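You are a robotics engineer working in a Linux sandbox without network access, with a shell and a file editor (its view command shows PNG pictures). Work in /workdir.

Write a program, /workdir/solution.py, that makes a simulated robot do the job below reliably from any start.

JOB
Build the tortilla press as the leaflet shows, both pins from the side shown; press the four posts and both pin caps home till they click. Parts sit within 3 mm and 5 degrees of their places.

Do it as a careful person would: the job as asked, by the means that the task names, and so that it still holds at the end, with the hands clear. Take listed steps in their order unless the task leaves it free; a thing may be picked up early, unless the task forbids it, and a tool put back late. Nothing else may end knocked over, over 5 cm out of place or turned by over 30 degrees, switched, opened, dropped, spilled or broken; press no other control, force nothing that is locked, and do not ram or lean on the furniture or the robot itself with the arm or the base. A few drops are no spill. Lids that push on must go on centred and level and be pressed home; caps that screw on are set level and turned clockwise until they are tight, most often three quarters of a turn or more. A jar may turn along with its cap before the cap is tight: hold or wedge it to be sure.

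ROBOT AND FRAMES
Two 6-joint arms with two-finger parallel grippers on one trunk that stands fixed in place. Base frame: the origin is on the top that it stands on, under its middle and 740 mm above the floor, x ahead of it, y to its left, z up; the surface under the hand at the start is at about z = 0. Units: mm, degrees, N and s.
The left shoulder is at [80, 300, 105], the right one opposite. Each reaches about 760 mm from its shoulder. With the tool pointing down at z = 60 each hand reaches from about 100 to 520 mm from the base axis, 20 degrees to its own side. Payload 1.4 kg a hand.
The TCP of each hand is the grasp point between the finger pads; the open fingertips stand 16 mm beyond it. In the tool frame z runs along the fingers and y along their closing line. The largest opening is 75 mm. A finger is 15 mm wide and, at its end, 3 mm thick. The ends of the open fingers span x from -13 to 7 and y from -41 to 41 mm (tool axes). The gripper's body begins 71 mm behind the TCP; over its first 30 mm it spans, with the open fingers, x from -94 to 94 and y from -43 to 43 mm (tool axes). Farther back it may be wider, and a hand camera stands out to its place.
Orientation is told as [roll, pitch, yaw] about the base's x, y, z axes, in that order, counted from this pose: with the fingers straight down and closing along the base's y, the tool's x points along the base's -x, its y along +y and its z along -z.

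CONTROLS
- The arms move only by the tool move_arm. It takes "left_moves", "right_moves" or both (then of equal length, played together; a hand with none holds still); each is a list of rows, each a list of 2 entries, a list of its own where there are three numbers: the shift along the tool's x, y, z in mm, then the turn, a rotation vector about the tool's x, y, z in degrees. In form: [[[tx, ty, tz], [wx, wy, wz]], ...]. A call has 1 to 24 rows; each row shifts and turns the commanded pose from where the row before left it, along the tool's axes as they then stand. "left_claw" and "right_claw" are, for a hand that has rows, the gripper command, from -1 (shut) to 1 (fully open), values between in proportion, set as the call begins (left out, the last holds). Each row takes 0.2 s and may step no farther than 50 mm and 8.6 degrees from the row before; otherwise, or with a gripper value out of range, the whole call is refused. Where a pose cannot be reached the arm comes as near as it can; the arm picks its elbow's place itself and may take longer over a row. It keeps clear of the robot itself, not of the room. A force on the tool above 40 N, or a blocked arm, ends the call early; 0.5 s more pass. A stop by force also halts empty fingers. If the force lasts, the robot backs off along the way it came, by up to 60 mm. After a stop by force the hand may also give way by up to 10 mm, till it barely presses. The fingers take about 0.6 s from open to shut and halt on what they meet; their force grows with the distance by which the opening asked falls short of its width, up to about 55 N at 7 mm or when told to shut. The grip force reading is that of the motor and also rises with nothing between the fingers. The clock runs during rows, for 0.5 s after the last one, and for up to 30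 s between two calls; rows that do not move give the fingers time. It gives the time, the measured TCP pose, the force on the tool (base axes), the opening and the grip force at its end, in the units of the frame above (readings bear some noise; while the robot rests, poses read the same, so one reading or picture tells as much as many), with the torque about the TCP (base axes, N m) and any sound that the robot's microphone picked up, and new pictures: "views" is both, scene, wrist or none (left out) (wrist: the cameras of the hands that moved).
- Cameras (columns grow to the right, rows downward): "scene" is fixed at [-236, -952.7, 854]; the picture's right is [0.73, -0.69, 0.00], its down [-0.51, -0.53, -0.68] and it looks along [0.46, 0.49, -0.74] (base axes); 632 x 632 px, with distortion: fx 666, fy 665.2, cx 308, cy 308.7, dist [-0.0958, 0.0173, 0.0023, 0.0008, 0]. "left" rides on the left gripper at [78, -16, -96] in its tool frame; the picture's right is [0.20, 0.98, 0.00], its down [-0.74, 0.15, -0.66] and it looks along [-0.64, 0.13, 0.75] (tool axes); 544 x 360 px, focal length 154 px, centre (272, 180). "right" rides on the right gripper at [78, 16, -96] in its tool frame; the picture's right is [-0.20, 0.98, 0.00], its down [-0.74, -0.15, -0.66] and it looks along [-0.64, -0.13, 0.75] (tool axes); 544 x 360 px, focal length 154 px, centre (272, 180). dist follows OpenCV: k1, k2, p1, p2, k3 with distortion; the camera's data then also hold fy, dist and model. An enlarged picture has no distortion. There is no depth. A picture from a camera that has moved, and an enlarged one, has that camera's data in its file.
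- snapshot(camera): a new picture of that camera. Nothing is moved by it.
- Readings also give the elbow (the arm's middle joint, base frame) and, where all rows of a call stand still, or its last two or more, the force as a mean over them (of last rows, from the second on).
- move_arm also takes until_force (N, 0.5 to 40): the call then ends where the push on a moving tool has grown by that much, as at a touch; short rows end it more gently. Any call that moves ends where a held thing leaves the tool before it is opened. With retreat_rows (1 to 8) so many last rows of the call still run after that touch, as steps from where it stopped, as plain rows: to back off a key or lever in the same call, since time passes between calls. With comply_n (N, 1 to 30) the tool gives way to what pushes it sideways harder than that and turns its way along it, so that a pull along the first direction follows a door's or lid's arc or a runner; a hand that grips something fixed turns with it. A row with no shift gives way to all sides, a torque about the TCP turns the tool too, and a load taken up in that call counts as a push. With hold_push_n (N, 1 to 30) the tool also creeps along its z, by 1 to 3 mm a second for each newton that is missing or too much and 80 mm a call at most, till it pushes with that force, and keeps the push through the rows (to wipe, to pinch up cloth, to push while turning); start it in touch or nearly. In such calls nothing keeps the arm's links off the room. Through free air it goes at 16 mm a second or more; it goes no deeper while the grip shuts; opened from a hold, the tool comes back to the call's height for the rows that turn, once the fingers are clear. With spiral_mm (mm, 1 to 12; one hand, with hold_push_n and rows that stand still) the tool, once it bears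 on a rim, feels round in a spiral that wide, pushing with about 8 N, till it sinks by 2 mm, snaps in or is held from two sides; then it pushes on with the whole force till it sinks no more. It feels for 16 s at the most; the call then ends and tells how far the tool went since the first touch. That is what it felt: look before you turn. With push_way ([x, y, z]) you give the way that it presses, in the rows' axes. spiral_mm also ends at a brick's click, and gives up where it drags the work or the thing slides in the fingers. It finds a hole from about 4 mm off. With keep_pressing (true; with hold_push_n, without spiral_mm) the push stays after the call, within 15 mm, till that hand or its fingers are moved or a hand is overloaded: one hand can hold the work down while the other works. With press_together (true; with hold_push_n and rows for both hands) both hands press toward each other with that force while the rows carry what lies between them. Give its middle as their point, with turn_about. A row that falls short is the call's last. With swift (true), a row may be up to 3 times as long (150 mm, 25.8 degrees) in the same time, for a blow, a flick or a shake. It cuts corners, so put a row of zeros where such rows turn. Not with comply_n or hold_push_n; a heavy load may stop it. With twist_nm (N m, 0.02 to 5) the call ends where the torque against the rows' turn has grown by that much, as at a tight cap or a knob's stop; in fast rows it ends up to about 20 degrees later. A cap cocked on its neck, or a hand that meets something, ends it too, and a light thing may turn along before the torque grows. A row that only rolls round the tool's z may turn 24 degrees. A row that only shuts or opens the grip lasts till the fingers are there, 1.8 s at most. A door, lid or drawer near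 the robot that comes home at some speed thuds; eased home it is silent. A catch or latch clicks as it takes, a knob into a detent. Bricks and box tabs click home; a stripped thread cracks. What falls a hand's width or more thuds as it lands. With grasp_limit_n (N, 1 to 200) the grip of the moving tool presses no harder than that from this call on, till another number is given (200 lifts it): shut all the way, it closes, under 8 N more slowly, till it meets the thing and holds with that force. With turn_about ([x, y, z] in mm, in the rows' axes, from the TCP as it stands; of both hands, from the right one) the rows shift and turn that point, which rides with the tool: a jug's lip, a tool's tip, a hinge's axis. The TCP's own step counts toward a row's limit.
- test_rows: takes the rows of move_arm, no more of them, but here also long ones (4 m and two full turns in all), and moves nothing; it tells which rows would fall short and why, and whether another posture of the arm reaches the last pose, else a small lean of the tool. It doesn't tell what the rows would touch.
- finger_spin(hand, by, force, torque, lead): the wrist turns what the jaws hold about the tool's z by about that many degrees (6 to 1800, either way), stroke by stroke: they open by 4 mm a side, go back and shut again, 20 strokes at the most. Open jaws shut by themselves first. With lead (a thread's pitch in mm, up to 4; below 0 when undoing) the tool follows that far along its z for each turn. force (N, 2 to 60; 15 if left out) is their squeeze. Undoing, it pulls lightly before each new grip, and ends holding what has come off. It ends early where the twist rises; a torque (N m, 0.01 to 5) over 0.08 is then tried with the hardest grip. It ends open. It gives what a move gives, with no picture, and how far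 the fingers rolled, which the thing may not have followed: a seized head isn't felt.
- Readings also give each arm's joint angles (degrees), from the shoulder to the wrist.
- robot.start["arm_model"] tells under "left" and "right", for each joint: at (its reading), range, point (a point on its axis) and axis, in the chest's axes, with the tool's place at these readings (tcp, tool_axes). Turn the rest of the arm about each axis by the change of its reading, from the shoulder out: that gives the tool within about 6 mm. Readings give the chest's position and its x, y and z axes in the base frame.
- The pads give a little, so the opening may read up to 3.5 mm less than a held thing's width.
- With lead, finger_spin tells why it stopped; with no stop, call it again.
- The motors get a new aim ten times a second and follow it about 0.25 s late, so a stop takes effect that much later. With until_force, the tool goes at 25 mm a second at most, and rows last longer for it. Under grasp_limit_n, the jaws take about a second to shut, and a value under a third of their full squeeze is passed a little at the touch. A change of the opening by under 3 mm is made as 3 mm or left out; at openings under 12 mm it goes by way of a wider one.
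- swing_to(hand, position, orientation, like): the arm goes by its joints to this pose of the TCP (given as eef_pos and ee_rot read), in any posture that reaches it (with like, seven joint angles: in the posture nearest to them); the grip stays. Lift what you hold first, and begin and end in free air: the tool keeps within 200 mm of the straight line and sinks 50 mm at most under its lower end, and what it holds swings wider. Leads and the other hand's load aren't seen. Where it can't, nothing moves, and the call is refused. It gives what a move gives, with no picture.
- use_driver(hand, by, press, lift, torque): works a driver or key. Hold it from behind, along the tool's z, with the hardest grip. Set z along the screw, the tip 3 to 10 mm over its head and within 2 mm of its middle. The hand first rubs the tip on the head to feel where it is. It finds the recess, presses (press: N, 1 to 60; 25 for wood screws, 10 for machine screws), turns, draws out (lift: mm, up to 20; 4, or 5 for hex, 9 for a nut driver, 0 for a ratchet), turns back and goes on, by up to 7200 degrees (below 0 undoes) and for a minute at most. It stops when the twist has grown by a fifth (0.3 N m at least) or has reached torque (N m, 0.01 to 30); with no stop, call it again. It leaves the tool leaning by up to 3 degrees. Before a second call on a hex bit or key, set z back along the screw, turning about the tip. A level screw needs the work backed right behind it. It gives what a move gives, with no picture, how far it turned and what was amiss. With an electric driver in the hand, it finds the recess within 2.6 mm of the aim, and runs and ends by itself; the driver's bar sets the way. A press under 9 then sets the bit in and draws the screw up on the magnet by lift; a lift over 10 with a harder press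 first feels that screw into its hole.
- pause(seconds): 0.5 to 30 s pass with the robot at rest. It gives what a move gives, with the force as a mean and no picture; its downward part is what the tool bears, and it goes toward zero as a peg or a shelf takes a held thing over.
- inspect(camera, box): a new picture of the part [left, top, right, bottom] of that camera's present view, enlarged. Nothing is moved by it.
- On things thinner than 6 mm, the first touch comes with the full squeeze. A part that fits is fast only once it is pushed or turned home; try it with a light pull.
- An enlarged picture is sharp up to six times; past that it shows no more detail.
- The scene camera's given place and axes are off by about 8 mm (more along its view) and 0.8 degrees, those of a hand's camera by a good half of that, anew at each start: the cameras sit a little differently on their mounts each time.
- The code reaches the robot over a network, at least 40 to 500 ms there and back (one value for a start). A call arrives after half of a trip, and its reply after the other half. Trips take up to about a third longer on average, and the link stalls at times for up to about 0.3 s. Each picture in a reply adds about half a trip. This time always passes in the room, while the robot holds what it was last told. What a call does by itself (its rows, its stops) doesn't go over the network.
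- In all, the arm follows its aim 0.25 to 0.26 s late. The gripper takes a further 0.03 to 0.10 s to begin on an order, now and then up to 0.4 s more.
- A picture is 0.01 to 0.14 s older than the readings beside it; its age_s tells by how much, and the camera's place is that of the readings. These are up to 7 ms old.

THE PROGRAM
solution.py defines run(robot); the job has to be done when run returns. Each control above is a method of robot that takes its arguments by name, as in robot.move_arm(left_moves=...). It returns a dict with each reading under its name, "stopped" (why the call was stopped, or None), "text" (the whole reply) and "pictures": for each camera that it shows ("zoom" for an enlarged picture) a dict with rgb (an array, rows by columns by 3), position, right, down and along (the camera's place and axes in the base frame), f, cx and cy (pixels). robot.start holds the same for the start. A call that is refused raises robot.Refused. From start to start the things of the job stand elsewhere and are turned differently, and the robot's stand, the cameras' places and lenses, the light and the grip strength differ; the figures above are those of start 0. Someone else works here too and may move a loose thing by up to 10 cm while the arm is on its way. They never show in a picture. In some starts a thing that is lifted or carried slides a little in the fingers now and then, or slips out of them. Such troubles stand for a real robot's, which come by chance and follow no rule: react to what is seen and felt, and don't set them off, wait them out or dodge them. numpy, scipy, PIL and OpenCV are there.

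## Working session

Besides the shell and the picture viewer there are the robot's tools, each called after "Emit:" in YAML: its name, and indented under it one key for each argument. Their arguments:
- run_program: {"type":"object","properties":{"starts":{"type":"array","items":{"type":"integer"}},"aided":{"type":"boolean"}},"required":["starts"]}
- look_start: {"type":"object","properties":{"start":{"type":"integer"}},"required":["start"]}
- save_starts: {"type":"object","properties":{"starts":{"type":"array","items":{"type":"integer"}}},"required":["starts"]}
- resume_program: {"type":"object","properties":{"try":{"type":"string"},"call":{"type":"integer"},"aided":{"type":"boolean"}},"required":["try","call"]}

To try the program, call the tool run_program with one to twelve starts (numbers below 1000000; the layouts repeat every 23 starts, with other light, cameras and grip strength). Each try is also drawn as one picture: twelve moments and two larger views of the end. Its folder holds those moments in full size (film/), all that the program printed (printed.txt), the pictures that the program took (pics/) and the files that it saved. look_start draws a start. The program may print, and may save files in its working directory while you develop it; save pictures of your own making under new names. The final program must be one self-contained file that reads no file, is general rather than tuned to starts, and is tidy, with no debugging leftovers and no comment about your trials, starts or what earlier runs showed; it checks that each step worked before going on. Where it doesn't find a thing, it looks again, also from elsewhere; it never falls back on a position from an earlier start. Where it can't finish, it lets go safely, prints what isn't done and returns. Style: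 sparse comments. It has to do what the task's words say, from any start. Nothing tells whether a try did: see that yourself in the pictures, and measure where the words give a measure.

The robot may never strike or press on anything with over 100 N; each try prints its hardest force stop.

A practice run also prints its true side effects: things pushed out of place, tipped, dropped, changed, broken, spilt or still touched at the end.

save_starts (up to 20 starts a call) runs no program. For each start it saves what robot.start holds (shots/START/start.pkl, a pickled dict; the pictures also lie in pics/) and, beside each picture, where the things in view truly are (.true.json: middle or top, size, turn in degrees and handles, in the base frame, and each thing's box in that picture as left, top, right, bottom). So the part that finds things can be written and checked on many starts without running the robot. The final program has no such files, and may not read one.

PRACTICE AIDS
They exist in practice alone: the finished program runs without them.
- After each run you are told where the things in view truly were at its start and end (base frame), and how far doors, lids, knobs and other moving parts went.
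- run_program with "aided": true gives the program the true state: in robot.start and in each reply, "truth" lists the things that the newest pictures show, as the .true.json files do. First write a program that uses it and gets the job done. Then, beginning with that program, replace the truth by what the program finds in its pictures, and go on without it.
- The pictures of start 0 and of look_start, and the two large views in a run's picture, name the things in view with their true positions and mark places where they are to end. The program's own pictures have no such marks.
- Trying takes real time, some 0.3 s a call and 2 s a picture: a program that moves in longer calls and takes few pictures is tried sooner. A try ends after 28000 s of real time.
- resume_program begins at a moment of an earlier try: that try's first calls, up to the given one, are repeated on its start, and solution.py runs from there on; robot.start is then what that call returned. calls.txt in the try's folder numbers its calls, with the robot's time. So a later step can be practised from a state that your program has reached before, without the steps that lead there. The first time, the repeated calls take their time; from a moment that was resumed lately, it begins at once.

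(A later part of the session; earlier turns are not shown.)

```bash
cd /workdir && cat src/a_geom.py src/c_shapes.py src/d_vision.py
```

```text
import re
from collections import namedtuple
from functools import lru_cache

import cv2
import numpy as np
from scipy.spatial import ConvexHull
from scipy.spatial.transform import Rotation

X, Y, Z = np.eye(3)
DOWN = np.diag([-1.0, 1.0, -1.0])


def unit(v):
    v = np.asarray(v, float)
    return v / max(np.linalg.norm(v), 1e-12)


def rot(vec_deg):
    return cv2.Rodrigues(np.radians(np.asarray(vec_deg, float)))[0]


def rotvec(R):
    return Rotation.from_matrix(R).as_rotvec(degrees=True)


def pose(R=None, p=(0, 0, 0)):
    T = np.eye(4)
    if R is not None:
        T[:3, :3] = R
    T[:3, 3] = p
    return T


def shift(x=0.0, y=0.0, z=0.0):
    return pose(None, (x, y, z))


def inv(T):
    return pose(T[:3, :3].T, -T[:3, :3].T @ T[:3, 3])


def apply(T, P):
    return np.asarray(P, float) @ T[:3, :3].T + T[:3, 3]


def flat(x, y, yaw, z=0.0):
    return pose(rot(Z * yaw), (x, y, z))


def about(point, turn):
    return shift(*point) @ pose(rot(turn)) @ shift(*np.negative(point))


def heading(v):
    return np.degrees(np.arctan2(v[1], v[0]))


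def wrap(a):
    return (a + 180.0) % 360.0 - 180.0


def apart(A, B):
    return np.linalg.norm(A[:3, 3] - B[:3, 3]), np.linalg.norm(rotvec(A[:3, :3].T @ B[:3, :3]))


def between(A, B, s):
    return pose(A[:3, :3] @ rot(s * rotvec(A[:3, :3].T @ B[:3, :3])), A[:3, 3] + s * (B[:3, 3] - A[:3, 3]))


class Shape:
    """Edges to be seen, and convex solids that hide things and stand in the way."""
    STEP = 0.7

    def __init__(self):
        self.edges = np.zeros((0, 13))
        self.solids, self.rods = [], []

    def add(self, P, D, n1, n2, weight):
        parts = [np.broadcast_to(v, P.shape) for v in (P, D, n1, n2)]
        self.edges = np.vstack([self.edges, np.hstack(parts + [np.full((len(P), 1), weight)])])

    def line(self, a, b, n1, n2, weight=1.0):
        a, b = np.array(a, float), np.array(b, float)
        s = np.arange(0.4, np.linalg.norm(b - a) - 0.3, self.STEP)
        if weight:
            self.add(a + np.outer(s, unit(b - a)), unit(b - a), n1, n2, weight)
        return self

    def patch(self, x, y, z, length, width, weight=1.0):
        C = [(x + a * length / 2, y + b * width / 2, z) for a, b in ((1, 1), (-1, 1), (-1, -1), (1, -1))]
        for i in range(4):
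            self.line(C[i - 1], C[i], Z, Z, weight)
        return self

    def ring(self, centre, normal, radius, rim=False, weight=1.0):
        radial = spokes(normal, int(2 * np.pi * radius / self.STEP))
        self.add(centre + radius * radial, np.cross(normal, radial), normal, radial if rim else normal, weight)
        return self

    def solid(self, corners):
        self.solids.append(Solid(corners))
        return self

    def box(self, lo, hi, under=0.0):
        ends = np.array([lo, hi], float)
        for k in range(3):
            i, j = (k + 1) % 3, (k + 2) % 3
            for si in (0, 1):
                for sj in (0, 1):
                    ab = ends.copy()
                    ab[:, i], ab[:, j] = ends[si, i], ends[sj, j]
                    n1, n2 = np.eye(3)[i] * (2 * si - 1), np.eye(3)[j] * (2 * sj - 1)
                    self.line(ab[0], ab[1], n1, n2, under if n1[2] + n2[2] < 0 else 1.0)
        return self.solid(corners_of(lo, hi))

    def rod(self, a, b, ra, rb=None):
        a, b, rb = np.array(a, float), np.array(b, float), rb or ra
        self.rods.append((a, b, ra, rb))
        radial = spokes(unit(b - a), 12)
        return self.solid(np.vstack([a + ra * radial, b + rb * radial]))

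    def joined(self, other, T):
        s, e = Shape(), other.edges
        turned = [e[:, k:k + 3] @ T[:3, :3].T for k in (3, 6, 9)]
        s.edges = np.vstack([self.edges, np.hstack([apply(T, e[:, :3])] + turned + [e[:, 12:]])])
        s.solids = self.solids + [Solid(apply(T, b.corners)) for b in other.solids]
        s.rods = self.rods + [(apply(T, a), apply(T, b), ra, rb) for a, b, ra, rb in other.rods]
        return s

    def corners(self):
        return np.vstack([s.corners for s in self.solids])

    def outline(self, eye):
        e = self.edges
        ray = eye - e[:, :3]
        ray /= np.linalg.norm(ray, axis=1, keepdims=True)
        f1, f2 = (ray * e[:, 6:9]).sum(1), (ray * e[:, 9:12]).sum(1)
        drawn = (e[:, 6:9] == e[:, 9:12]).all(1)
        keep = np.maximum(f1, f2) > np.where(drawn, 0.2, 0.0)
        weight = e[:, 12] * np.where(~drawn & (np.minimum(f1, f2) > 0), 0.6, 1.0)
        P, D, W = [e[keep, :3]], [e[keep, 3:6]], [weight[keep]]
        for a, b, ra, rb in self.rods:
            axis, length = unit(b - a), np.linalg.norm(b - a)
            along = (eye - a) @ axis
            off = eye - a - along * axis
            c = (ra + (rb - ra) * along / length) / max(np.linalg.norm(off), 1e-6)
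            s = np.arange(0.3, length, self.STEP)[:, None] / length
            for side in (-1, 1) if abs(c) < 0.95 else ():
                n = c * unit(off) + side * np.sqrt(1 - c * c) * np.cross(axis, unit(off))
                p, q = a + ra * n, b + rb * n
                P.append(p + s * (q - p))
                D.append(np.tile(unit(q - p), (len(s), 1)))
                W.append(np.ones(len(s)))
        return np.vstack(P), np.vstack(D), np.concatenate(W)


class Solid:
    def __init__(self, corners):
        self.corners = np.array(corners, float)
        planes = np.unique(ConvexHull(self.corners).equations.round(4), axis=0)
        self.normals, self.offsets = planes[:, :3], planes[:, 3]
        self.centre = self.corners.mean(0)
        self.radius = np.linalg.norm(self.corners - self.centre, axis=1).max()

    def distance(self, P):
        return (P @ self.normals.T + self.offsets).max(-1)

    def hides(self, eye, P, margin):
        a = eye @ self.normals.T + self.offsets - margin
        slope = P @ self.normals.T + self.offsets - margin - a
        t = -a / np.where(np.abs(slope) < 1e-9, 1e-9, slope)
        enter, leave = np.where(slope <= -1e-9, t, 0).max(1), np.where(slope > -1e-9, t, 1).min(1)
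        return np.maximum(enter, 0) < np.minimum(leave, 1)


def corners_of(lo, hi):
    return np.array([(x, y, z) for x in (lo[0], hi[0]) for y in (lo[1], hi[1]) for z in (lo[2], hi[2])], float)


def spokes(axis, n):
    u = unit(np.cross(axis, Z if abs(axis[2]) < 0.9 else X))
    t = np.arange(n)[:, None] * 2 * np.pi / n
    return np.cos(t) * u + np.sin(t) * np.cross(axis, u)


# Every part has the axes that it has in the built press: x from the red marks to the hinge, z up.
DECK, SOCKET_DEPTH, POST_Y = 26.8, 14.8, 23.7
HINGE_X, FULCRUM_X = 100.0, -104.0
BORE, PLATE = 4.6, 18.0
PIN_PLACES, CAP_PLACES = ((0.3, -41.7, 22.3), (-54.7, -41.7, 22.3)), ((53.4, 35, 17.5), (53.4, -25, 17.5))


def base_shape():
    s = Shape().box((-130, -81.7, 0), (130, 81.7, DECK))
    for side in (-1, 1):
        s.patch(HINGE_X, side * POST_Y, DECK, 24.8, 16.8, 2.0)
        s.patch(FULCRUM_X, side * POST_Y, DECK, 32.8, 16.8, 2.0)
        s.patch(-107, side * 58, DECK + 0.5, 26, 32, 2.0)
    return s


def post_shape(width, height):
    w = width / 2
    s = Shape().box((-w, -8, 1.5), (w, 8, height), under=0.4)
    foot = corners_of((1.5 - w, -6.5, 0), (w - 1.5, 6.5, 0))[[0, 2, 6, 4]]
    for i in range(4):
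        s.line(foot[i - 1], foot[i], -Z, unit(unit(foot[i - 1] + foot[i]) - Z))
    for side in (-1, 1):
        s.ring(np.array([0, 8 * side, height - 15]), side * Y, BORE, weight=2.0)
    return s.solid(np.vstack([foot, corners_of((-w, -8, 1.5), (w, 8, 1.5))[::2]]))


def lid_shape():
    s = Shape().box((-86.3, -79.8, 0), (86, 79.8, PLATE)).box((-70, -15, PLATE), (112, 15, 42))
    for side in (-1, 1):
        s.ring(np.array([HINGE_X, 15 * side, 30]), side * Y, BORE, weight=2.0)
    return s


def lever_shape():
    s = Shape().box((-120, -15, 0), (141, 15, 24))
    for side in (-1, 1):
        s.ring(np.array([FULCRUM_X, 15 * side, 12]), side * Y, BORE, weight=2.0)
    knob = 125 * X
    return s.rod(knob + 36 * Z, knob + 42 * Z, 14.4).ring(knob + 42 * Z, Z, 14.4, True).solid(beam(knob + 24 * Z, knob + 49 * Z, 8))


def pin_shape():
    s = Shape().rod(-8 * Y, 7.6 * Y, 8.9).rod(7.6 * Y, 79 * Y, 4).rod(79 * Y, 84 * Y, 4, 1.5)
    return s.ring(-8 * Y, -Y, 8.8, True).ring(7.6 * Y, Y, 8.8, True).ring(84 * Y, Y, 1.5, True)


def cap_shape():
    s, radial = Shape().rod(-9 * Y, 7.6 * Y, 8.85).rod(7.6 * Y, 9 * Y, 8.85, 7.45), spokes(Y, 80)
    s.add(7.6 * Y + 8.85 * radial, np.cross(Y, radial), (radial + Y) / 2 ** 0.5, radial, 0.7)
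    return s.ring(-9 * Y, -Y, 8.85, True).ring(9 * Y, Y, 7.45, True).ring(-9 * Y, -Y, 5.35, weight=0.5)


def rack_shape():
    s = Shape().box((-65, -55, 0), (65, 55, 20))
    for side in (-1, 1):
        s.patch(35, 30 * side, 20, 33.8, 17.8).patch(-35, 30 * side, 20, 25.8, 17.8)
    return s


def board_shape():
    s = Shape().box((-85, -62, 0), (85, 62, 8))
    for x, y, _ in PIN_PLACES:
        s.solid(corners_of((x - 9, y + 15, 8), (x + 9, y + 21, 20))).solid(corners_of((x - 9, y + 80, 8), (x + 9, y + 88, 20)))
    for x, y, _ in CAP_PLACES:
        s.solid(corners_of((x - 13, y - 6.5, 8), (x + 13, y + 6.5, 13)))
    return s


def crate_shape():
    return Shape().box((-173.5, -104, 0), (173.5, 104, 40))


def jar_shape():
    return Shape().rod(8 * Z, 64 * Z, 27).solid(beam(0 * Z, 8 * Z, 24)).rod(72 * Z, 81 * Z, 26).ring(81 * Z, Z, 25.5, True).ring(72 * Z, Z, 26).ring(6 * Z, Z, 26.5)


def leaflet_shape():
    C = np.array([(-99, -210, 1), (-99, 210, 1), (56, 210, 265), (56, -210, 265)], float)
    s, front = Shape(), unit((-264, 0, 155))
    for i in range(4):
        s.line(C[i - 1], C[i], front, front)
    return s.solid(np.vstack([C, C * (1, 1, 0)]))


def beam(a, b, radius):
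    radial = radius * spokes(unit(np.subtract(b, a)), 8)
    return np.vstack([a + radial, b + radial])


@lru_cache(maxsize=None)
def finger_shape(side):
    s, m, out = Shape(), np.array([1.0, side, 1.0]), side * Y
    back = m * [(5.5, 3, 15.7), (6.3, 7.2, -11.5), (7, 18.7, -40)]
    s.line(back[0], back[1], X, out).line(back[1], back[2], X, out).line(m * (5.5, 0, 15.7), back[0], X, Z, 4.0)
    s.line(m * (4, 0, 16), m * (-5.5, 0, 16), Z, -out, 2.0).line(m * (-5.5, 0, 16), m * (-34, 0.5, -20), unit(Z - X), -out)
    tip = [(6, 0, 16), (-6.5, 0, 16), (6, 3, 16), (-6.5, 3, 16)]
    knee = [(6.5, 0.5, -11.5), (-31, 0.5, -11.5), (6.5, 7.2, -11.5), (-31, 7.2, -11.5)]
    heel = [(8, 1, -44), (8, 21, -44), (-72, 1, -42), (-72, 20, -42)]
    return s.solid(m * (tip + knee)).solid(m * (knee + heel)).solid(m * corners_of((-92, 0, -60), (8, 24, -44)))


def gripper_shape(gap):
    s = Shape().joined(finger_shape(1), shift(0, gap / 2)).joined(finger_shape(-1), shift(0, -gap / 2))
    return s.solid(corners_of((-94, -43, -76), (4, 43, -56))).solid(beam((-44, 0, -76), (-44, 0, -195), 32))


@lru_cache(maxsize=None)
def gripper_balls(gap, camera_y):
    """The gripper as balls (x, y, z, radius); those of the fingertips come first."""
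    rows = []
    for z, back, thick in ((16, -6.5, 3), (9, -13, 4), (1, -20, 5.3), (-11, -31, 7.2), (-22, -45, 12), (-33, -60, 16), (-45, -92, 22), (-58, -92, 24)):
        for x in np.linspace(back, 6.5, int(np.ceil((6.5 - back) / 11)) + 1):
            rows += [(x, side * (gap / 2 + y), z, 0) for side in (-1, 1) for y in (0, thick)]
    rows += [(x, y, -68, 11) for x in np.linspace(-83, -7, 5) for y in np.linspace(-33, 33, 5)]
    rows += [(-44, 0, z, 31) for z in range(-90, -181, -22)] + [(-82, 0, -90, 18)]
    rows += [(x, camera_y * x / 78, -103, 7) for x in range(0, 70, 12)] + [(78, camera_y, -96, 18)]
    return np.array(rows, float)


class Thing:
    def __init__(self, name="", shape=None, T=None):
        self.name, self.shape, self.T, self.covariance = name, shape, T, None


class View:
    """A picture, taken by a camera that sits at mount on its carrier."""
    BINS, GAMMA = 12, 1.8
    TONES = np.float32([[0.33, 1.4, 0], [0.34, -1.4, 1.4], [0.33, 0, -1.4]])

    def __init__(self, picture, carrier, mount, screens=()):
        self.rgb, self.f = picture["rgb"], picture["f"]
        self.centre = np.array([picture["cx"], picture["cy"]]) - 0.5
        self.size = np.array(self.rgb.shape[1::-1])
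        self.carrier, self.mount, self.screens = carrier, mount, list(screens)
        light = cv2.GaussianBlur((self.rgb.astype(np.float32) + 25) ** self.GAMMA, (0, 0), 0.8)
        self.slopes = [cv2.Scharr(light, cv2.CV_32F, *d, scale=1 / 32 / self.GAMMA) for d in ((1, 0), (0, 1))]
        self.light = light
        self.grain = max(0.006, 2.2 * float(np.median(np.linalg.norm(self.slopes[0][::3, ::3] / light[::3, ::3] @ self.TONES, axis=2))))
        self.distances = None

    @property
    def T(self):
        return self.carrier.T @ self.mount

    def pixels(self, C):
        return self.f * C[..., :2] / np.maximum(C[..., 2:], 1.0) + self.centre

    def project(self, P):
        return self.pixels(apply(inv(self.T), P))

    def inside(self, uv, border=2):
        return ((uv >= border) & (uv <= self.size - 1 - border)).all(-1)

    def hidden(self, P, screens):
        out, eye = np.zeros(len(P), bool), self.T[:3, 3]
        for thing, margin in screens:
            back = inv(thing.T)
            e, Q = apply(back, eye), apply(back, P)
            rays = (Q - e) / np.linalg.norm(Q - e, axis=1, keepdims=True)
            for solid in thing.shape.solids:
                c = solid.centre - e
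                near = ~out & (c @ c - np.maximum(rays @ c, 0) ** 2 < (solid.radius + 2 * abs(margin)) ** 2)
                if near.any() and solid.distance(e) > margin + 12:
                    out[near] = solid.hides(e, Q[near], margin)
        return out

    def shows(self, P, but=None):
        return self.inside(self.project(P)) & ~self.hidden(P, [(t, m) for t, m in self.screens if t is not but])

    def samples(self, thing, spacing=4.0, in_full=False):
        """Points, directions and weights of the thing's edges that show, or would if nothing cut them off."""
        rel = inv(self.T) @ thing.T
        P, D, W = thing.shape.outline(inv(rel)[:3, 3])
        C = apply(rel, P)
        uv = self.pixels(C)
        step = np.linalg.norm(self.pixels(apply(rel, P + Shape.STEP * D)) - uv, axis=1)
        step = np.where((self.inside(uv, 3) | in_full) & (C[:, 2] > 20), step, 0)
        keep = np.flatnonzero(np.diff(np.cumsum(step) // spacing, prepend=0))
        screens = [(t, m) for t, m in self.screens if t is not thing and not in_full] + [(thing, -0.1)]
        keep = keep[~self.hidden(apply(thing.T, P[keep]), screens)]
        return P[keep], D[keep], W[keep]

    def edge_distances(self):
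        """For each direction, how many half pixels every pixel is from an edge that runs that way."""
        if self.distances is None:
            gx, gy = (cv2.transform(g / self.light, self.TONES.T) for g in self.slopes)
            xx, yy, xy = (np.einsum("ijk,ijk->ij", a, b) for a, b in ((gx, gx), (gy, gy), (gx, gy)))
            del gx, gy
            size = np.sqrt(np.hypot(xx - yy, 2 * xy)) * 20 / self.grain
            angle = 0.5 * np.arctan2(cv2.blur(2 * xy, (3, 3)), cv2.blur(xx - yy, (3, 3)))
            edge = cv2.Canny(np.int16(size * np.cos(angle)), np.int16(size * np.sin(angle)), 35, 70, L2gradient=True) > 0
            turn = angle[edge] * self.BINS / np.pi + self.BINS / 2
            self.distances = np.ones((self.BINS, *edge.shape), np.uint8)
            for k, plane in enumerate(self.distances):
                plane[edge] = np.abs((turn - k + self.BINS / 2) % self.BINS - self.BINS / 2) > 1.15
                plane[:] = np.minimum(2 * cv2.distanceTransform(plane, cv2.DIST_L2, 3) + 0.5, 255)
        return self.distances

    def agreement(self, samples, poses, tolerance):
        """How well the sampled edges meet the picture's, for each of many poses."""
        P, D, W = samples
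        rel = np.float32(inv(self.T) @ poses)
        turn = rel[:, :3, :3].transpose(0, 2, 1)
        C = np.float32(P) @ turn + rel[:, None, :3, 3]
        uv = self.pixels(C)
        d = self.pixels(C + np.float32(D) @ turn) - uv
        k = np.rint(np.arctan2(d[..., 1], d[..., 0]) * self.BINS / np.pi).astype(int) % self.BINS
        at = np.clip(np.rint(uv), 0, self.size - 1).astype(int)
        gap = self.edge_distances()[k, at[..., 1], at[..., 0]] / np.float32(2 * tolerance)
        return np.where(self.inside(uv), 1 / (1 + gap ** 2), 0.25) @ W / max(W.sum(), 1e-9)

    def crossings(self, uv, normal, reach):
        """Offsets and strengths of the edges met along each normal."""
        s = np.arange(-reach - 1, reach + 2, dtype=np.float32)
        tangent = normal[:, ::-1] * (-1, 1)
        lines = [np.float32(uv[:, None] + s[:, None] * normal[:, None] + k * tangent[:, None]) for k in (-1.5, 0, 1.5)]
        gx, gy, light = (sum(cv2.remap(m, at, None, cv2.INTER_LINEAR, None, cv2.BORDER_REPLICATE) for at in lines) for m in (*self.slopes, self.light))
        across, along = (gx * d[:, :1, None] + gy * d[:, 1:, None] for d in np.float32([normal, tangent]))
        g, contrast, skew = (np.linalg.norm(v @ self.TONES, axis=2) for v in (across, across / light, along / light))
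        a, b, c = g[:, :-2], g[:, 1:-1], g[:, 2:]
        clean = np.maximum(contrast - 1.5 * skew - 0.3 * self.grain, 0)[:, 1:-1] * ((b > a) & (b >= c))
        offset = s[1:-1] + np.clip((c - a) / np.maximum(4 * b - 2 * a - 2 * c, 1e-9), -0.5, 0.5)
        return offset, clean ** 2 / (clean ** 2 + 0.035 * clean + self.grain ** 2)


def nudges(V):
    T = np.tile(np.eye(4), (len(V), 1, 1))
    T[:, :3, :3], T[:, :3, 3] = Rotation.from_rotvec(V[:, 3:], degrees=True).as_matrix(), V[:, :3]
    return T


def nudge(v):
    return pose(rot(v[3:]), v[:3])


def twist(T):
    return np.concatenate([T[:3, 3], rotvec(T[:3, :3])])


def adjoint(T):
    A = np.zeros((6, 6))
    A[:3, :3] = A[3:, 3:] = T[:3, :3]
    A[:3, 3:] = np.radians(np.cross(T[:3, 3], T[:3, :3].T).T)
    return A


def search(views, thing, spreads, count=1500):
    """The best pose of the thing within the spreads, each a frame and six deviations in it."""
    sights = [(view, [a[::1 + len(a) // 110] for a in view.samples(thing)]) for view in views]
    sights = [(view, samples) for view, samples in sights if len(samples[0]) >= 8]
    if not sights:
        return thing.T
    rng = np.random.default_rng(0)

    def poses(U):
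        T = thing.T
        for i, (F, sigma) in enumerate(spreads):
            T = F @ nudges(U[:, 6 * i:6 * i + 6] @ root_of(sigma).T) @ inv(F) @ T
        return T

    U = rng.normal(size=(2 * count, 6 * len(spreads)))
    scatters = [np.median([np.linalg.norm(view.project(apply(T, P)) - view.project(apply(thing.T, P)), axis=1) for T in poses(U[:20])])
                for view, (P, _, _) in sights]
    U *= rng.uniform(0.2, 1.4, (len(U), 1))
    for scale in (0.4, 0.25, 0.14, 0.08, 0.04):
        scores = [view.agreement(samples, poses(U), max(1.5, 0.5 * scale * scatter)) for (view, samples), scatter in zip(sights, scatters)]
        score = np.average(scores, 0, [min(len(samples[0]), 50) for _, samples in sights]) - 0.004 * (U ** 2).sum(1)
        best = U[np.argsort(-score)[:30]]
        U = np.vstack([best, np.repeat(best, count // 30, 0) + scale * rng.normal(size=(count // 30 * 30, U.shape[1]))])
    return poses(best[:1])[0]


def root_of(sigma):
    return np.diag(np.asarray(sigma, float)) if np.ndim(sigma) == 1 else sigma


class Tie:
    """Holds b where it now is on a (None: in the room), within six deviations in the frame F."""

    def __init__(self, a, b, F, sigma):
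        self.a, self.b, self.stiffness = a or Thing(T=np.eye(4)), b, np.linalg.inv(root_of(sigma))
        self.on_a, self.on_b = inv(self.a.T) @ F, inv(b.T) @ F

    def strain(self):
        return self.stiffness @ twist(inv(self.a.T @ self.on_a) @ self.b.T @ self.on_b)

    def rows(self):
        a, b = (self.stiffness @ adjoint(inv(F)) for F in (self.on_a, self.on_b))
        return -self.strain(), [(self.a, -a), (self.b, b)]


def edge_rows(view, thing, samples, width):
    P, D, W = samples
    rel = inv(view.T) @ thing.T
    C = apply(rel, P)
    depth = np.maximum(C[:, 2], 10)
    uv = view.pixels(C)
    d = view.pixels(apply(rel, P + 0.1 * D)) - uv
    normal = d[:, ::-1] * (1, -1) / np.maximum(np.linalg.norm(d, axis=1, keepdims=True), 1e-9)
    width = np.hypot(width, 0.18 * view.f / depth)
    offset, strength = view.crossings(uv, normal, int(2.5 * np.median(width)) + 1)
    like = strength * np.exp(-0.5 * (offset / width[:, None]) ** 2)
    pick = like.argmax(1)[:, None]
    miss, like = np.take_along_axis(offset, pick, 1)[:, 0], like.max(1)
    trust = like / (like + 0.08)
    G = np.column_stack([normal, -(normal * C[:, :2]).sum(1) / depth]) * (view.f / depth)[:, None] @ rel[:3, :3]
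    scale = np.sqrt(W * trust * (0.3 + like)) / (2 * width)
    J = np.hstack([G, np.radians(np.cross(P, G))]) * scale[:, None]
    r = miss * scale
    # Outlines may all look a little too wide or too narrow, which must not be taken for distance.
    swell = 0.2 * view.f / depth * scale * np.sign(((uv - uv.mean(0)) * normal).sum(1))
    damp = (1 - (1 + swell @ swell) ** -0.5) / (swell @ swell + 1e-9)
    r, J = r - damp * swell * (swell @ r), J - damp * np.outer(swell, swell @ J)
    return r, [(thing, J), (view.carrier, -J @ adjoint(inv(thing.T) @ view.carrier.T))], trust * 1.08, miss


def fit(sights, free, ties, width=6.0):
    """Moves the free things till their edges meet the pictures'; gives for each sight the share of its samples met, and their count."""
    index = {id(t): 6 * i for i, t in enumerate(free)}
    widths = np.geomspace(width, 0.8, max(2, int(np.log2(width / 0.8) * 1.3) + 1))
    for stage, w in enumerate(widths):
        if stage % 2 == 0 or w == widths[-1]:
            samples = [view.samples(thing) for view, thing in sights]
        for _ in range(3):
            blocks, quality = [tie.rows() for tie in ties], []
            for (view, thing), s in zip(sights, samples):
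                quality.append((0.0, 0))
                if len(s[0]) >= 4:
                    r, terms, trust, _ = edge_rows(view, thing, s, w)
                    blocks.append((r, terms))
                    quality[-1] = (float(trust @ s[2] / s[2].sum()), len(trust))
            H, g = 1e-4 * np.eye(6 * len(free)), np.zeros(6 * len(free))
            for r, terms in blocks:
                J = np.zeros((len(r), len(g)))
                for t, part in terms:
                    if id(t) in index:
                        J[:, index[id(t)]:index[id(t)] + 6] += part
                H += J.T @ J
                g += J.T @ r
            for t, v in zip(free, np.linalg.solve(H, g).reshape(-1, 6)):
                t.T = t.T @ nudge(v)
    covariance = np.linalg.inv(H)
    for i, t in enumerate(free):
        t.covariance = covariance[6 * i:6 * i + 6, 6 * i:6 * i + 6]
    return quality


def camera_pose(picture):
    axes = np.column_stack([picture["right"], picture["down"], picture["along"]])
    return pose(Rotation.from_matrix(axes).as_matrix(), picture["position"])
```

```bash
cd /workdir && cat src/b_kin.py src/e_arm.py
```

```text
class Chain:
    """Closed-form kinematics; joints are swing, shoulder, elbow, pitch, side tilt and roll."""
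    LOW = np.array([-140.0, -70.0, 24.0, -87.0, -72.0, -117.0])
    HIGH = np.array([140.0, 115.0, 165.0, 87.0, 72.0, 117.0])
    ENDS = LOW - (2, 2, 2, 0.5, 12, 0.5), HIGH + (2, 2, 2, 0.5, 12, 0.5)

    def __init__(self, model, chest):
        P = np.array(model["point"]) + chest
        at, axes = model["at"], np.array(model["tool_axes"]).T
        self.foot = np.array([P[0, 0], P[0, 1], P[1, 2]])
        self.out = np.linalg.norm(P[1, :2] - P[0, :2])
        self.upper, self.fore = np.linalg.norm(P[3] - P[1]), np.linalg.norm(P[4] - P[3])
        self.bend = at[3] - np.degrees(np.arccos(unit(P[3] - P[1]) @ unit(P[4] - P[3])))
        roll = unit(model["axis"][6])
        wrist = P[6] + roll * ((P[5] - P[6]) @ roll)
        self.link = np.linalg.norm(wrist - P[4])
        self.wrist = axes.T @ (wrist - np.array(model["tcp"]) - chest)

    def joints(self, T):
        """Takes one pose or many; one that is too far gives an elbow below its range."""
        w = T[..., :3, :3] @ self.wrist + T[..., :3, 3] - self.foot
        swing = np.arctan2(w[..., 1], w[..., 0])
        cos, sin = np.cos(swing)[..., None], np.sin(swing)[..., None]
        radial, across, up = cos * T[..., 0, :3] + sin * T[..., 1, :3], cos * T[..., 1, :3] - sin * T[..., 0, :3], T[..., 2, :3]
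        pitch = np.arctan2(-radial[..., 2], -up[..., 2]) + np.pi
        r = np.hypot(w[..., 0], w[..., 1]) - self.out - self.link * np.sin(pitch)
        h = w[..., 2] - self.link * np.cos(pitch)
        c = (r * r + h * h - self.upper ** 2 - self.fore ** 2) / (2 * self.upper * self.fore)
        elbow = np.where(c < 1, np.arccos(np.clip(c, -1, 1)), 1 - c)
        shoulder = np.arctan2(r, h) - np.arctan2(self.fore * np.sin(elbow), self.upper + self.fore * np.cos(elbow))
        level = radial * np.cos(pitch)[..., None] - up * np.sin(pitch)[..., None]
        tilt, roll = np.arcsin(np.clip(across[..., 2], -1, 1)), np.arctan2(-level[..., 1], level[..., 0])
        q = np.degrees(np.stack([swing, shoulder, elbow, pitch - shoulder - elbow, tilt, roll], -1))
        return q + [0, 0, self.bend, -self.bend, 0, 0]

    def slack(self, q):
        return np.minimum(q - self.LOW, self.HIGH - q).min(-1)

    def bones(self, q):
        swing, a, b, c = np.radians([q[0], q[1], q[1] + q[2] - self.bend, q[1] + q[2] + q[3]])
        radial = np.array([np.cos(swing), np.sin(swing), 0])
        steps = [self.foot + radial * self.out]
        steps += [n * (radial * np.sin(t) + Z * np.cos(t)) for n, t in ((self.upper, a), (self.fore, b), (self.link, c))]
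        return np.cumsum(steps, axis=0)

    def tool(self, q):
        R = rot(Z * q[0]) @ rot(Y * (q[1] + q[2] + q[3])) @ rot(-X * q[4]) @ rot(Z * q[5])
        return pose(R, self.bones(q)[3] - R @ self.wrist)


class Trouble(Exception):
    """A step went wrong and may be tried again."""


class Arm:
    """Moves a hand in true poses; a filter learns from the pictures how these differ from the readings."""
    LASTING = [1.5, 1.5, 1.5, 2.5, 2.5, 2.5, 10, 10, 3, 0.25, 0.3, 0.7, 0.8]
    PASSING = np.array([0.3, 0.25, 0.3, 0.4, 0.4, 0.4])
    PLAY = np.array([0.12, 0.03, 0.04, 0.1, 0.1, 0.1])
    STIFFNESS = np.array([6, 6, 6, 0.26, 0.24, 0.24])
    LIMB_BALLS = 15

    def __init__(self, cell, side):
        start = cell.robot.start
        self.cell, self.side, self.sign = cell, side, 1 if side == "left" else -1
        self.chain = Chain(start["arm_model"][side], np.array(start["chest position"]))
        self.errors = np.zeros(19)
        self.doubt = np.diag(np.concatenate([self.LASTING, self.PASSING]) ** 2)
        self.hand, self.limbs = Thing(side + " hand"), Thing(side + " arm", T=np.eye(4))
        self.held = self.grip = self.first_grip = self.width = self.q = self.gap = None
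        self.take_readings(start)
        self.aim = self.read
        self.mount = inv(self.read) @ camera_pose(cell.picture(side))
        self.camera_y = -16 * self.sign

    def take_readings(self, reply):
        R = Rotation.from_euler("xyz", reply[self.side + "_ee_rot"], degrees=True).as_matrix() @ DOWN
        self.read = pose(R, reply[self.side + "_eef_pos"])
        self.force = np.array(reply[self.side + "_force"])
        q, gap = self.chain.joints(self.read), reply[self.side + "_finger_gap"]
        travel = 0 if self.q is None else np.linalg.norm(q - self.q)
        if travel > 0.25:
            keep = np.concatenate([np.ones(13), np.exp(-travel / 120 - (self.PLAY / self.PASSING) ** 2 / 2)])
            self.errors *= keep
            self.doubt *= np.outer(keep, keep)
            self.doubt[13:, 13:] += np.diag((1 - keep[13:] ** 2) * self.PASSING ** 2)
        if self.gap is None or abs(gap - self.gap) > 0.15:
            self.gap, self.hand.shape = gap, gripper_shape(max(gap, 0))
        self.q = q
        self.set_hand(self.true_pose(q, self.errors))

    def set_hand(self, T):
        self.hand.T = T
        if self.held:
            self.held.T = T @ self.grip

    def joint_errors(self, q, errors):
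        lever = np.cumsum((np.sin(np.radians(np.cumsum(q[1:4]) - [0, self.chain.bend, 0])) * [2.6, 2.5, 1.3])[::-1])[::-1]
        sideways = np.sin(np.radians(q[4])) * np.cos(np.radians(q[1:4].sum()))
        return errors[:6] + errors[13:] + np.concatenate([[0], errors[9:13] * [lever[0] - 3, lever[1] - 2, lever[2], sideways], [0]])

    def true_pose(self, q, errors):
        return shift(*errors[6:9]) @ self.chain.tool(q + self.joint_errors(q, errors))

    def joints_for(self, T):
        true = self.chain.joints(shift(*-self.errors[6:9]) @ T)
        return true - self.joint_errors(true - self.errors[:6], self.errors)

    def rough_joints(self, T):
        return self.chain.joints(shift(*-self.errors[6:9]) @ T) - self.errors[:6]

    def sensitivity(self):
        back = inv(self.true_pose(self.q, self.errors))
        return np.column_stack([10 * twist(back @ self.true_pose(self.q, self.errors + 0.1 * d)) for d in np.eye(19)])

    def spread(self):
        J = self.sensitivity()
        return np.linalg.cholesky(J @ self.doubt @ J.T + 1e-4 * np.eye(6))

    def loosen(self, times):
        self.doubt[13:, 13:] += np.diag((times * self.PASSING) ** 2)

    def learn(self):
        """Takes in the hand's pose as just fitted."""
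        J, seen = self.sensitivity(), self.hand.T
        if self.held:
            self.grip = inv(seen) @ self.held.T
            distance, angle = apart(inv(self.grip) @ Cell.PAD, inv(self.first_grip) @ Cell.PAD)
            if distance > 3.5 or angle > 4:
                self.first_grip = self.grip
        S = J @ self.doubt @ J.T + 1e-4 * np.eye(6)
        K = self.doubt @ J.T @ np.linalg.inv(S)
        for _ in range(2):
            self.errors = self.errors + K @ twist(inv(self.true_pose(self.q, self.errors)) @ seen)
        self.doubt = self.doubt - K @ (S - self.hand.covariance) @ K.T
        self.loosen(0.1)
        self.set_hand(self.true_pose(self.q, self.errors))

    def bones(self, q):
        """Shoulder, elbow, the knee of the forearm, wrist, and the wrist's last motor."""
        q = q + self.errors[:6]
        b, swing = self.chain.bones(q) + self.errors[6:9], rot(Z * q[0])
        return b[0], b[1], b[1] - 55 * (swing @ rot(Y * q[1:3].sum()))[:, 0], b[2], b[3] - 45 * (swing @ rot(Y * q[1:4].sum()))[:, 0]

    def balls(self, T, gap, q):
        """Gripper and limbs as balls in the room."""
        own, (shoulder, elbow, knee, wrist, motor) = gripper_balls(int(round(gap)), self.camera_y), self.bones(q)
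        centres = np.vstack([apply(T, own[:, :3]), np.linspace(shoulder, elbow, 8)[1:], np.linspace(knee, wrist, 7), motor])
        return centres, np.concatenate([own[:, 3], [42] * 6, [55, 52, 50], [45] * 5, [40]])

    def dress(self):
        shoulder, elbow, knee, wrist, motor = self.bones(self.q)
        s = self.limbs.shape = Shape().solid(beam(shoulder * (1, 1, 0), shoulder + 30 * Z, 54))
        for a, b, radius in ((shoulder, elbow, 46), (elbow, knee, 50), (knee, wrist, 46), (wrist, motor, 44)):
            s.solid(beam(a - 36 * unit(b - a), b + 36 * unit(b - a), radius))
        s.solid(apply(self.hand.T, beam((-20, 0, -108), (98, self.camera_y * 1.2, -96), 16)))

    def rows_to(self, aims):
        rows = []
        for T in aims:
            step = twist(inv(self.aim) @ T)
            rows.append([step[:3].tolist(), step[3:].tolist()])
            self.aim = T
        return rows

    def objection(self, path):
        """What the robot says to a way through these joint angles; nothing moves."""
        aim, rows = self.aim, self.rows_to([self.chain.tool(q) for q in path[::-1 - (len(path) - 1) // 24][::-1]])
        self.aim = aim
        return self.cell.robot.test_rows(**{self.side + "_moves": rows})["text"]

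    def can_hold(self, T):
        """The other arm counts only once it is parked."""
        text = self.objection([self.joints_for(T)])
        return "no clear posture" not in text or "other arm" in text and not self.cell.parked(self.cell.other(self))

    def send(self, aims, gap=None, touching=False, **options):
        """Runs through poses given as they are read."""
        if gap is not None:
            options[self.side + "_claw"] = float(np.clip(gap / 37.5 - 1, -1, 1))
        for i in range(0, len(aims), 24):
            reply = self.cell.move(**{self.side + "_moves": self.rows_to(aims[i:i + 24])}, **options)
            if reply["stopped"] or "out of reach" in reply["text"]:
                break
        self.keep_track(reply, touching)
        return reply

    def keep_track(self, reply, touching):
        """The commanded pose is not told; in free air the readings scatter about it."""
        distance, angle = apart(self.aim, self.read)
        if reply["stopped"] or "out of reach" in reply["text"] or not touching and (distance > 3.5 or angle > 1.5):
            self.aim = self.read
        elif not touching:
            self.aim = between(self.aim, self.read, 0.2)

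    def aim_for(self, T):
        q = self.joints_for(T)
        if self.chain.slack(q) < -3:
            raise Trouble(f"the {self.side} hand cannot reach its aim")
        return self.chain.tool(q)

    def loaded(self, T, point, force):
        """The angles to ask of the soft joints so that they hold a pose while a point of the hand pushes with a force."""
        q, point = self.joints_for(T), apply(inv(T), point)
        levers = np.array([apply(self.chain.tool(q + d) - self.chain.tool(q - d), point) for d in np.eye(6)]) / np.radians(2000)
        return q + levers @ force / self.STIFFNESS

    def lines(self, poses, pace):
        return self.steps(map(self.aim_for, poses), pace)

    def steps(self, ends, pace):
        aims = [self.aim]
        for end in ends:
            start, (distance, angle) = aims[-1], apart(aims[-1], end)
            aims += [between(start, end, s) for s in eased(max(distance / pace, angle / 6))]
        return aims[1:]

    def glide(self, T, pace=16, **options):
        return self.send(self.lines([T], pace), **options)

    def lift(self, height):
        q = np.clip(self.joints_for(backed(self.hand.T, height)), *Chain.ENDS)
        self.send(self.steps([self.chain.tool(q)], 14))

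    def trace(self, poses, pace):
        return self.send(self.lines(poses, pace), touching=True)

    def arrive(self, T, back):
        """Always comes in from the same side, so that the lag of the joints repeats and is made up for."""
        around = 4 * unit(np.cross(Z, T[:3, 3] - self.chain.foot))
        if self.send(self.lines([shift(*(back + around)) @ T, shift(*0.3 * back) @ T, T], 12))["stopped"]:
            raise Trouble(f"the {self.side} hand was stopped")
        self.aim = self.read

    def settle(self, T, pace=16, within=2.5):
        for _ in range(3):
            if self.glide(T, pace)["stopped"]:
                raise Trouble(f"the {self.side} hand was stopped")
            if apart(self.hand.T, T)[0] < within:
                return
        if apart(self.hand.T, T)[0] > 5:
            raise Trouble(f"the {self.side} hand does not get to its aim")

    def wiggle(self, end, sides, rows=18, period=6):
        """Goes to a pose given as it is read, circling by two sideways offsets that fade at the end."""
        k = np.arange(1, rows + 1)
        size, turn = np.minimum(1, np.minimum(k / 2, (rows - k) / 3)), 2 * np.pi * k / period
        offsets = np.outer(size * np.sin(turn), sides[0]) + np.outer(size * np.cos(turn), sides[1])
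        return self.send([shift(*d) @ between(self.aim, end, s) for d, s in zip(offsets, k / rows)], touching=True)

    def follow(self, path, gap=None):
        path = [self.chain.joints(self.aim), *path[1:]]
        dense = np.vstack([np.linspace(a, b, 2 + int(np.abs(b - a).max() / 2)) for a, b in zip(path, path[1:])])
        poses = [self.chain.tool(q) for q in dense]
        pace = 32 if self.held else 44
        effort = [max(*np.divide(apart(A, B), (pace, 7.8)), np.abs(b - a).max() / 12) for A, B, a, b in zip(poses, poses[1:], dense, dense[1:])]
        length = np.concatenate([[0], np.cumsum(np.add(effort, 1e-6))])
        at = length[-1] * eased(length[-1])
        return self.send([self.chain.tool(q) for q in np.column_stack([np.interp(at, length, j) for j in dense.T])], gap)

    def set_gap(self, gap):
        self.send([self.aim] * 2, gap, touching=True)


def backed(tool, height):
    """The tool's pose moved as straight up as it can be without its fingers closing in on what is between them."""
    return shift(*height * unit(Z - tool[:3, 1] * np.clip(tool[2, 1], -0.8, 0.8))) @ tool


def eased(length):
    """Fractions of a way that is so many full steps long, starting and ending gently."""
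    n = 1
    while True:
        k = np.arange(n)
        steps = np.minimum(1, np.minimum(0.5 * (k + 1), 0.3 * (n - k)))
        if steps.sum() >= length:
            return np.cumsum(steps) / steps.sum()
        n += 1
```

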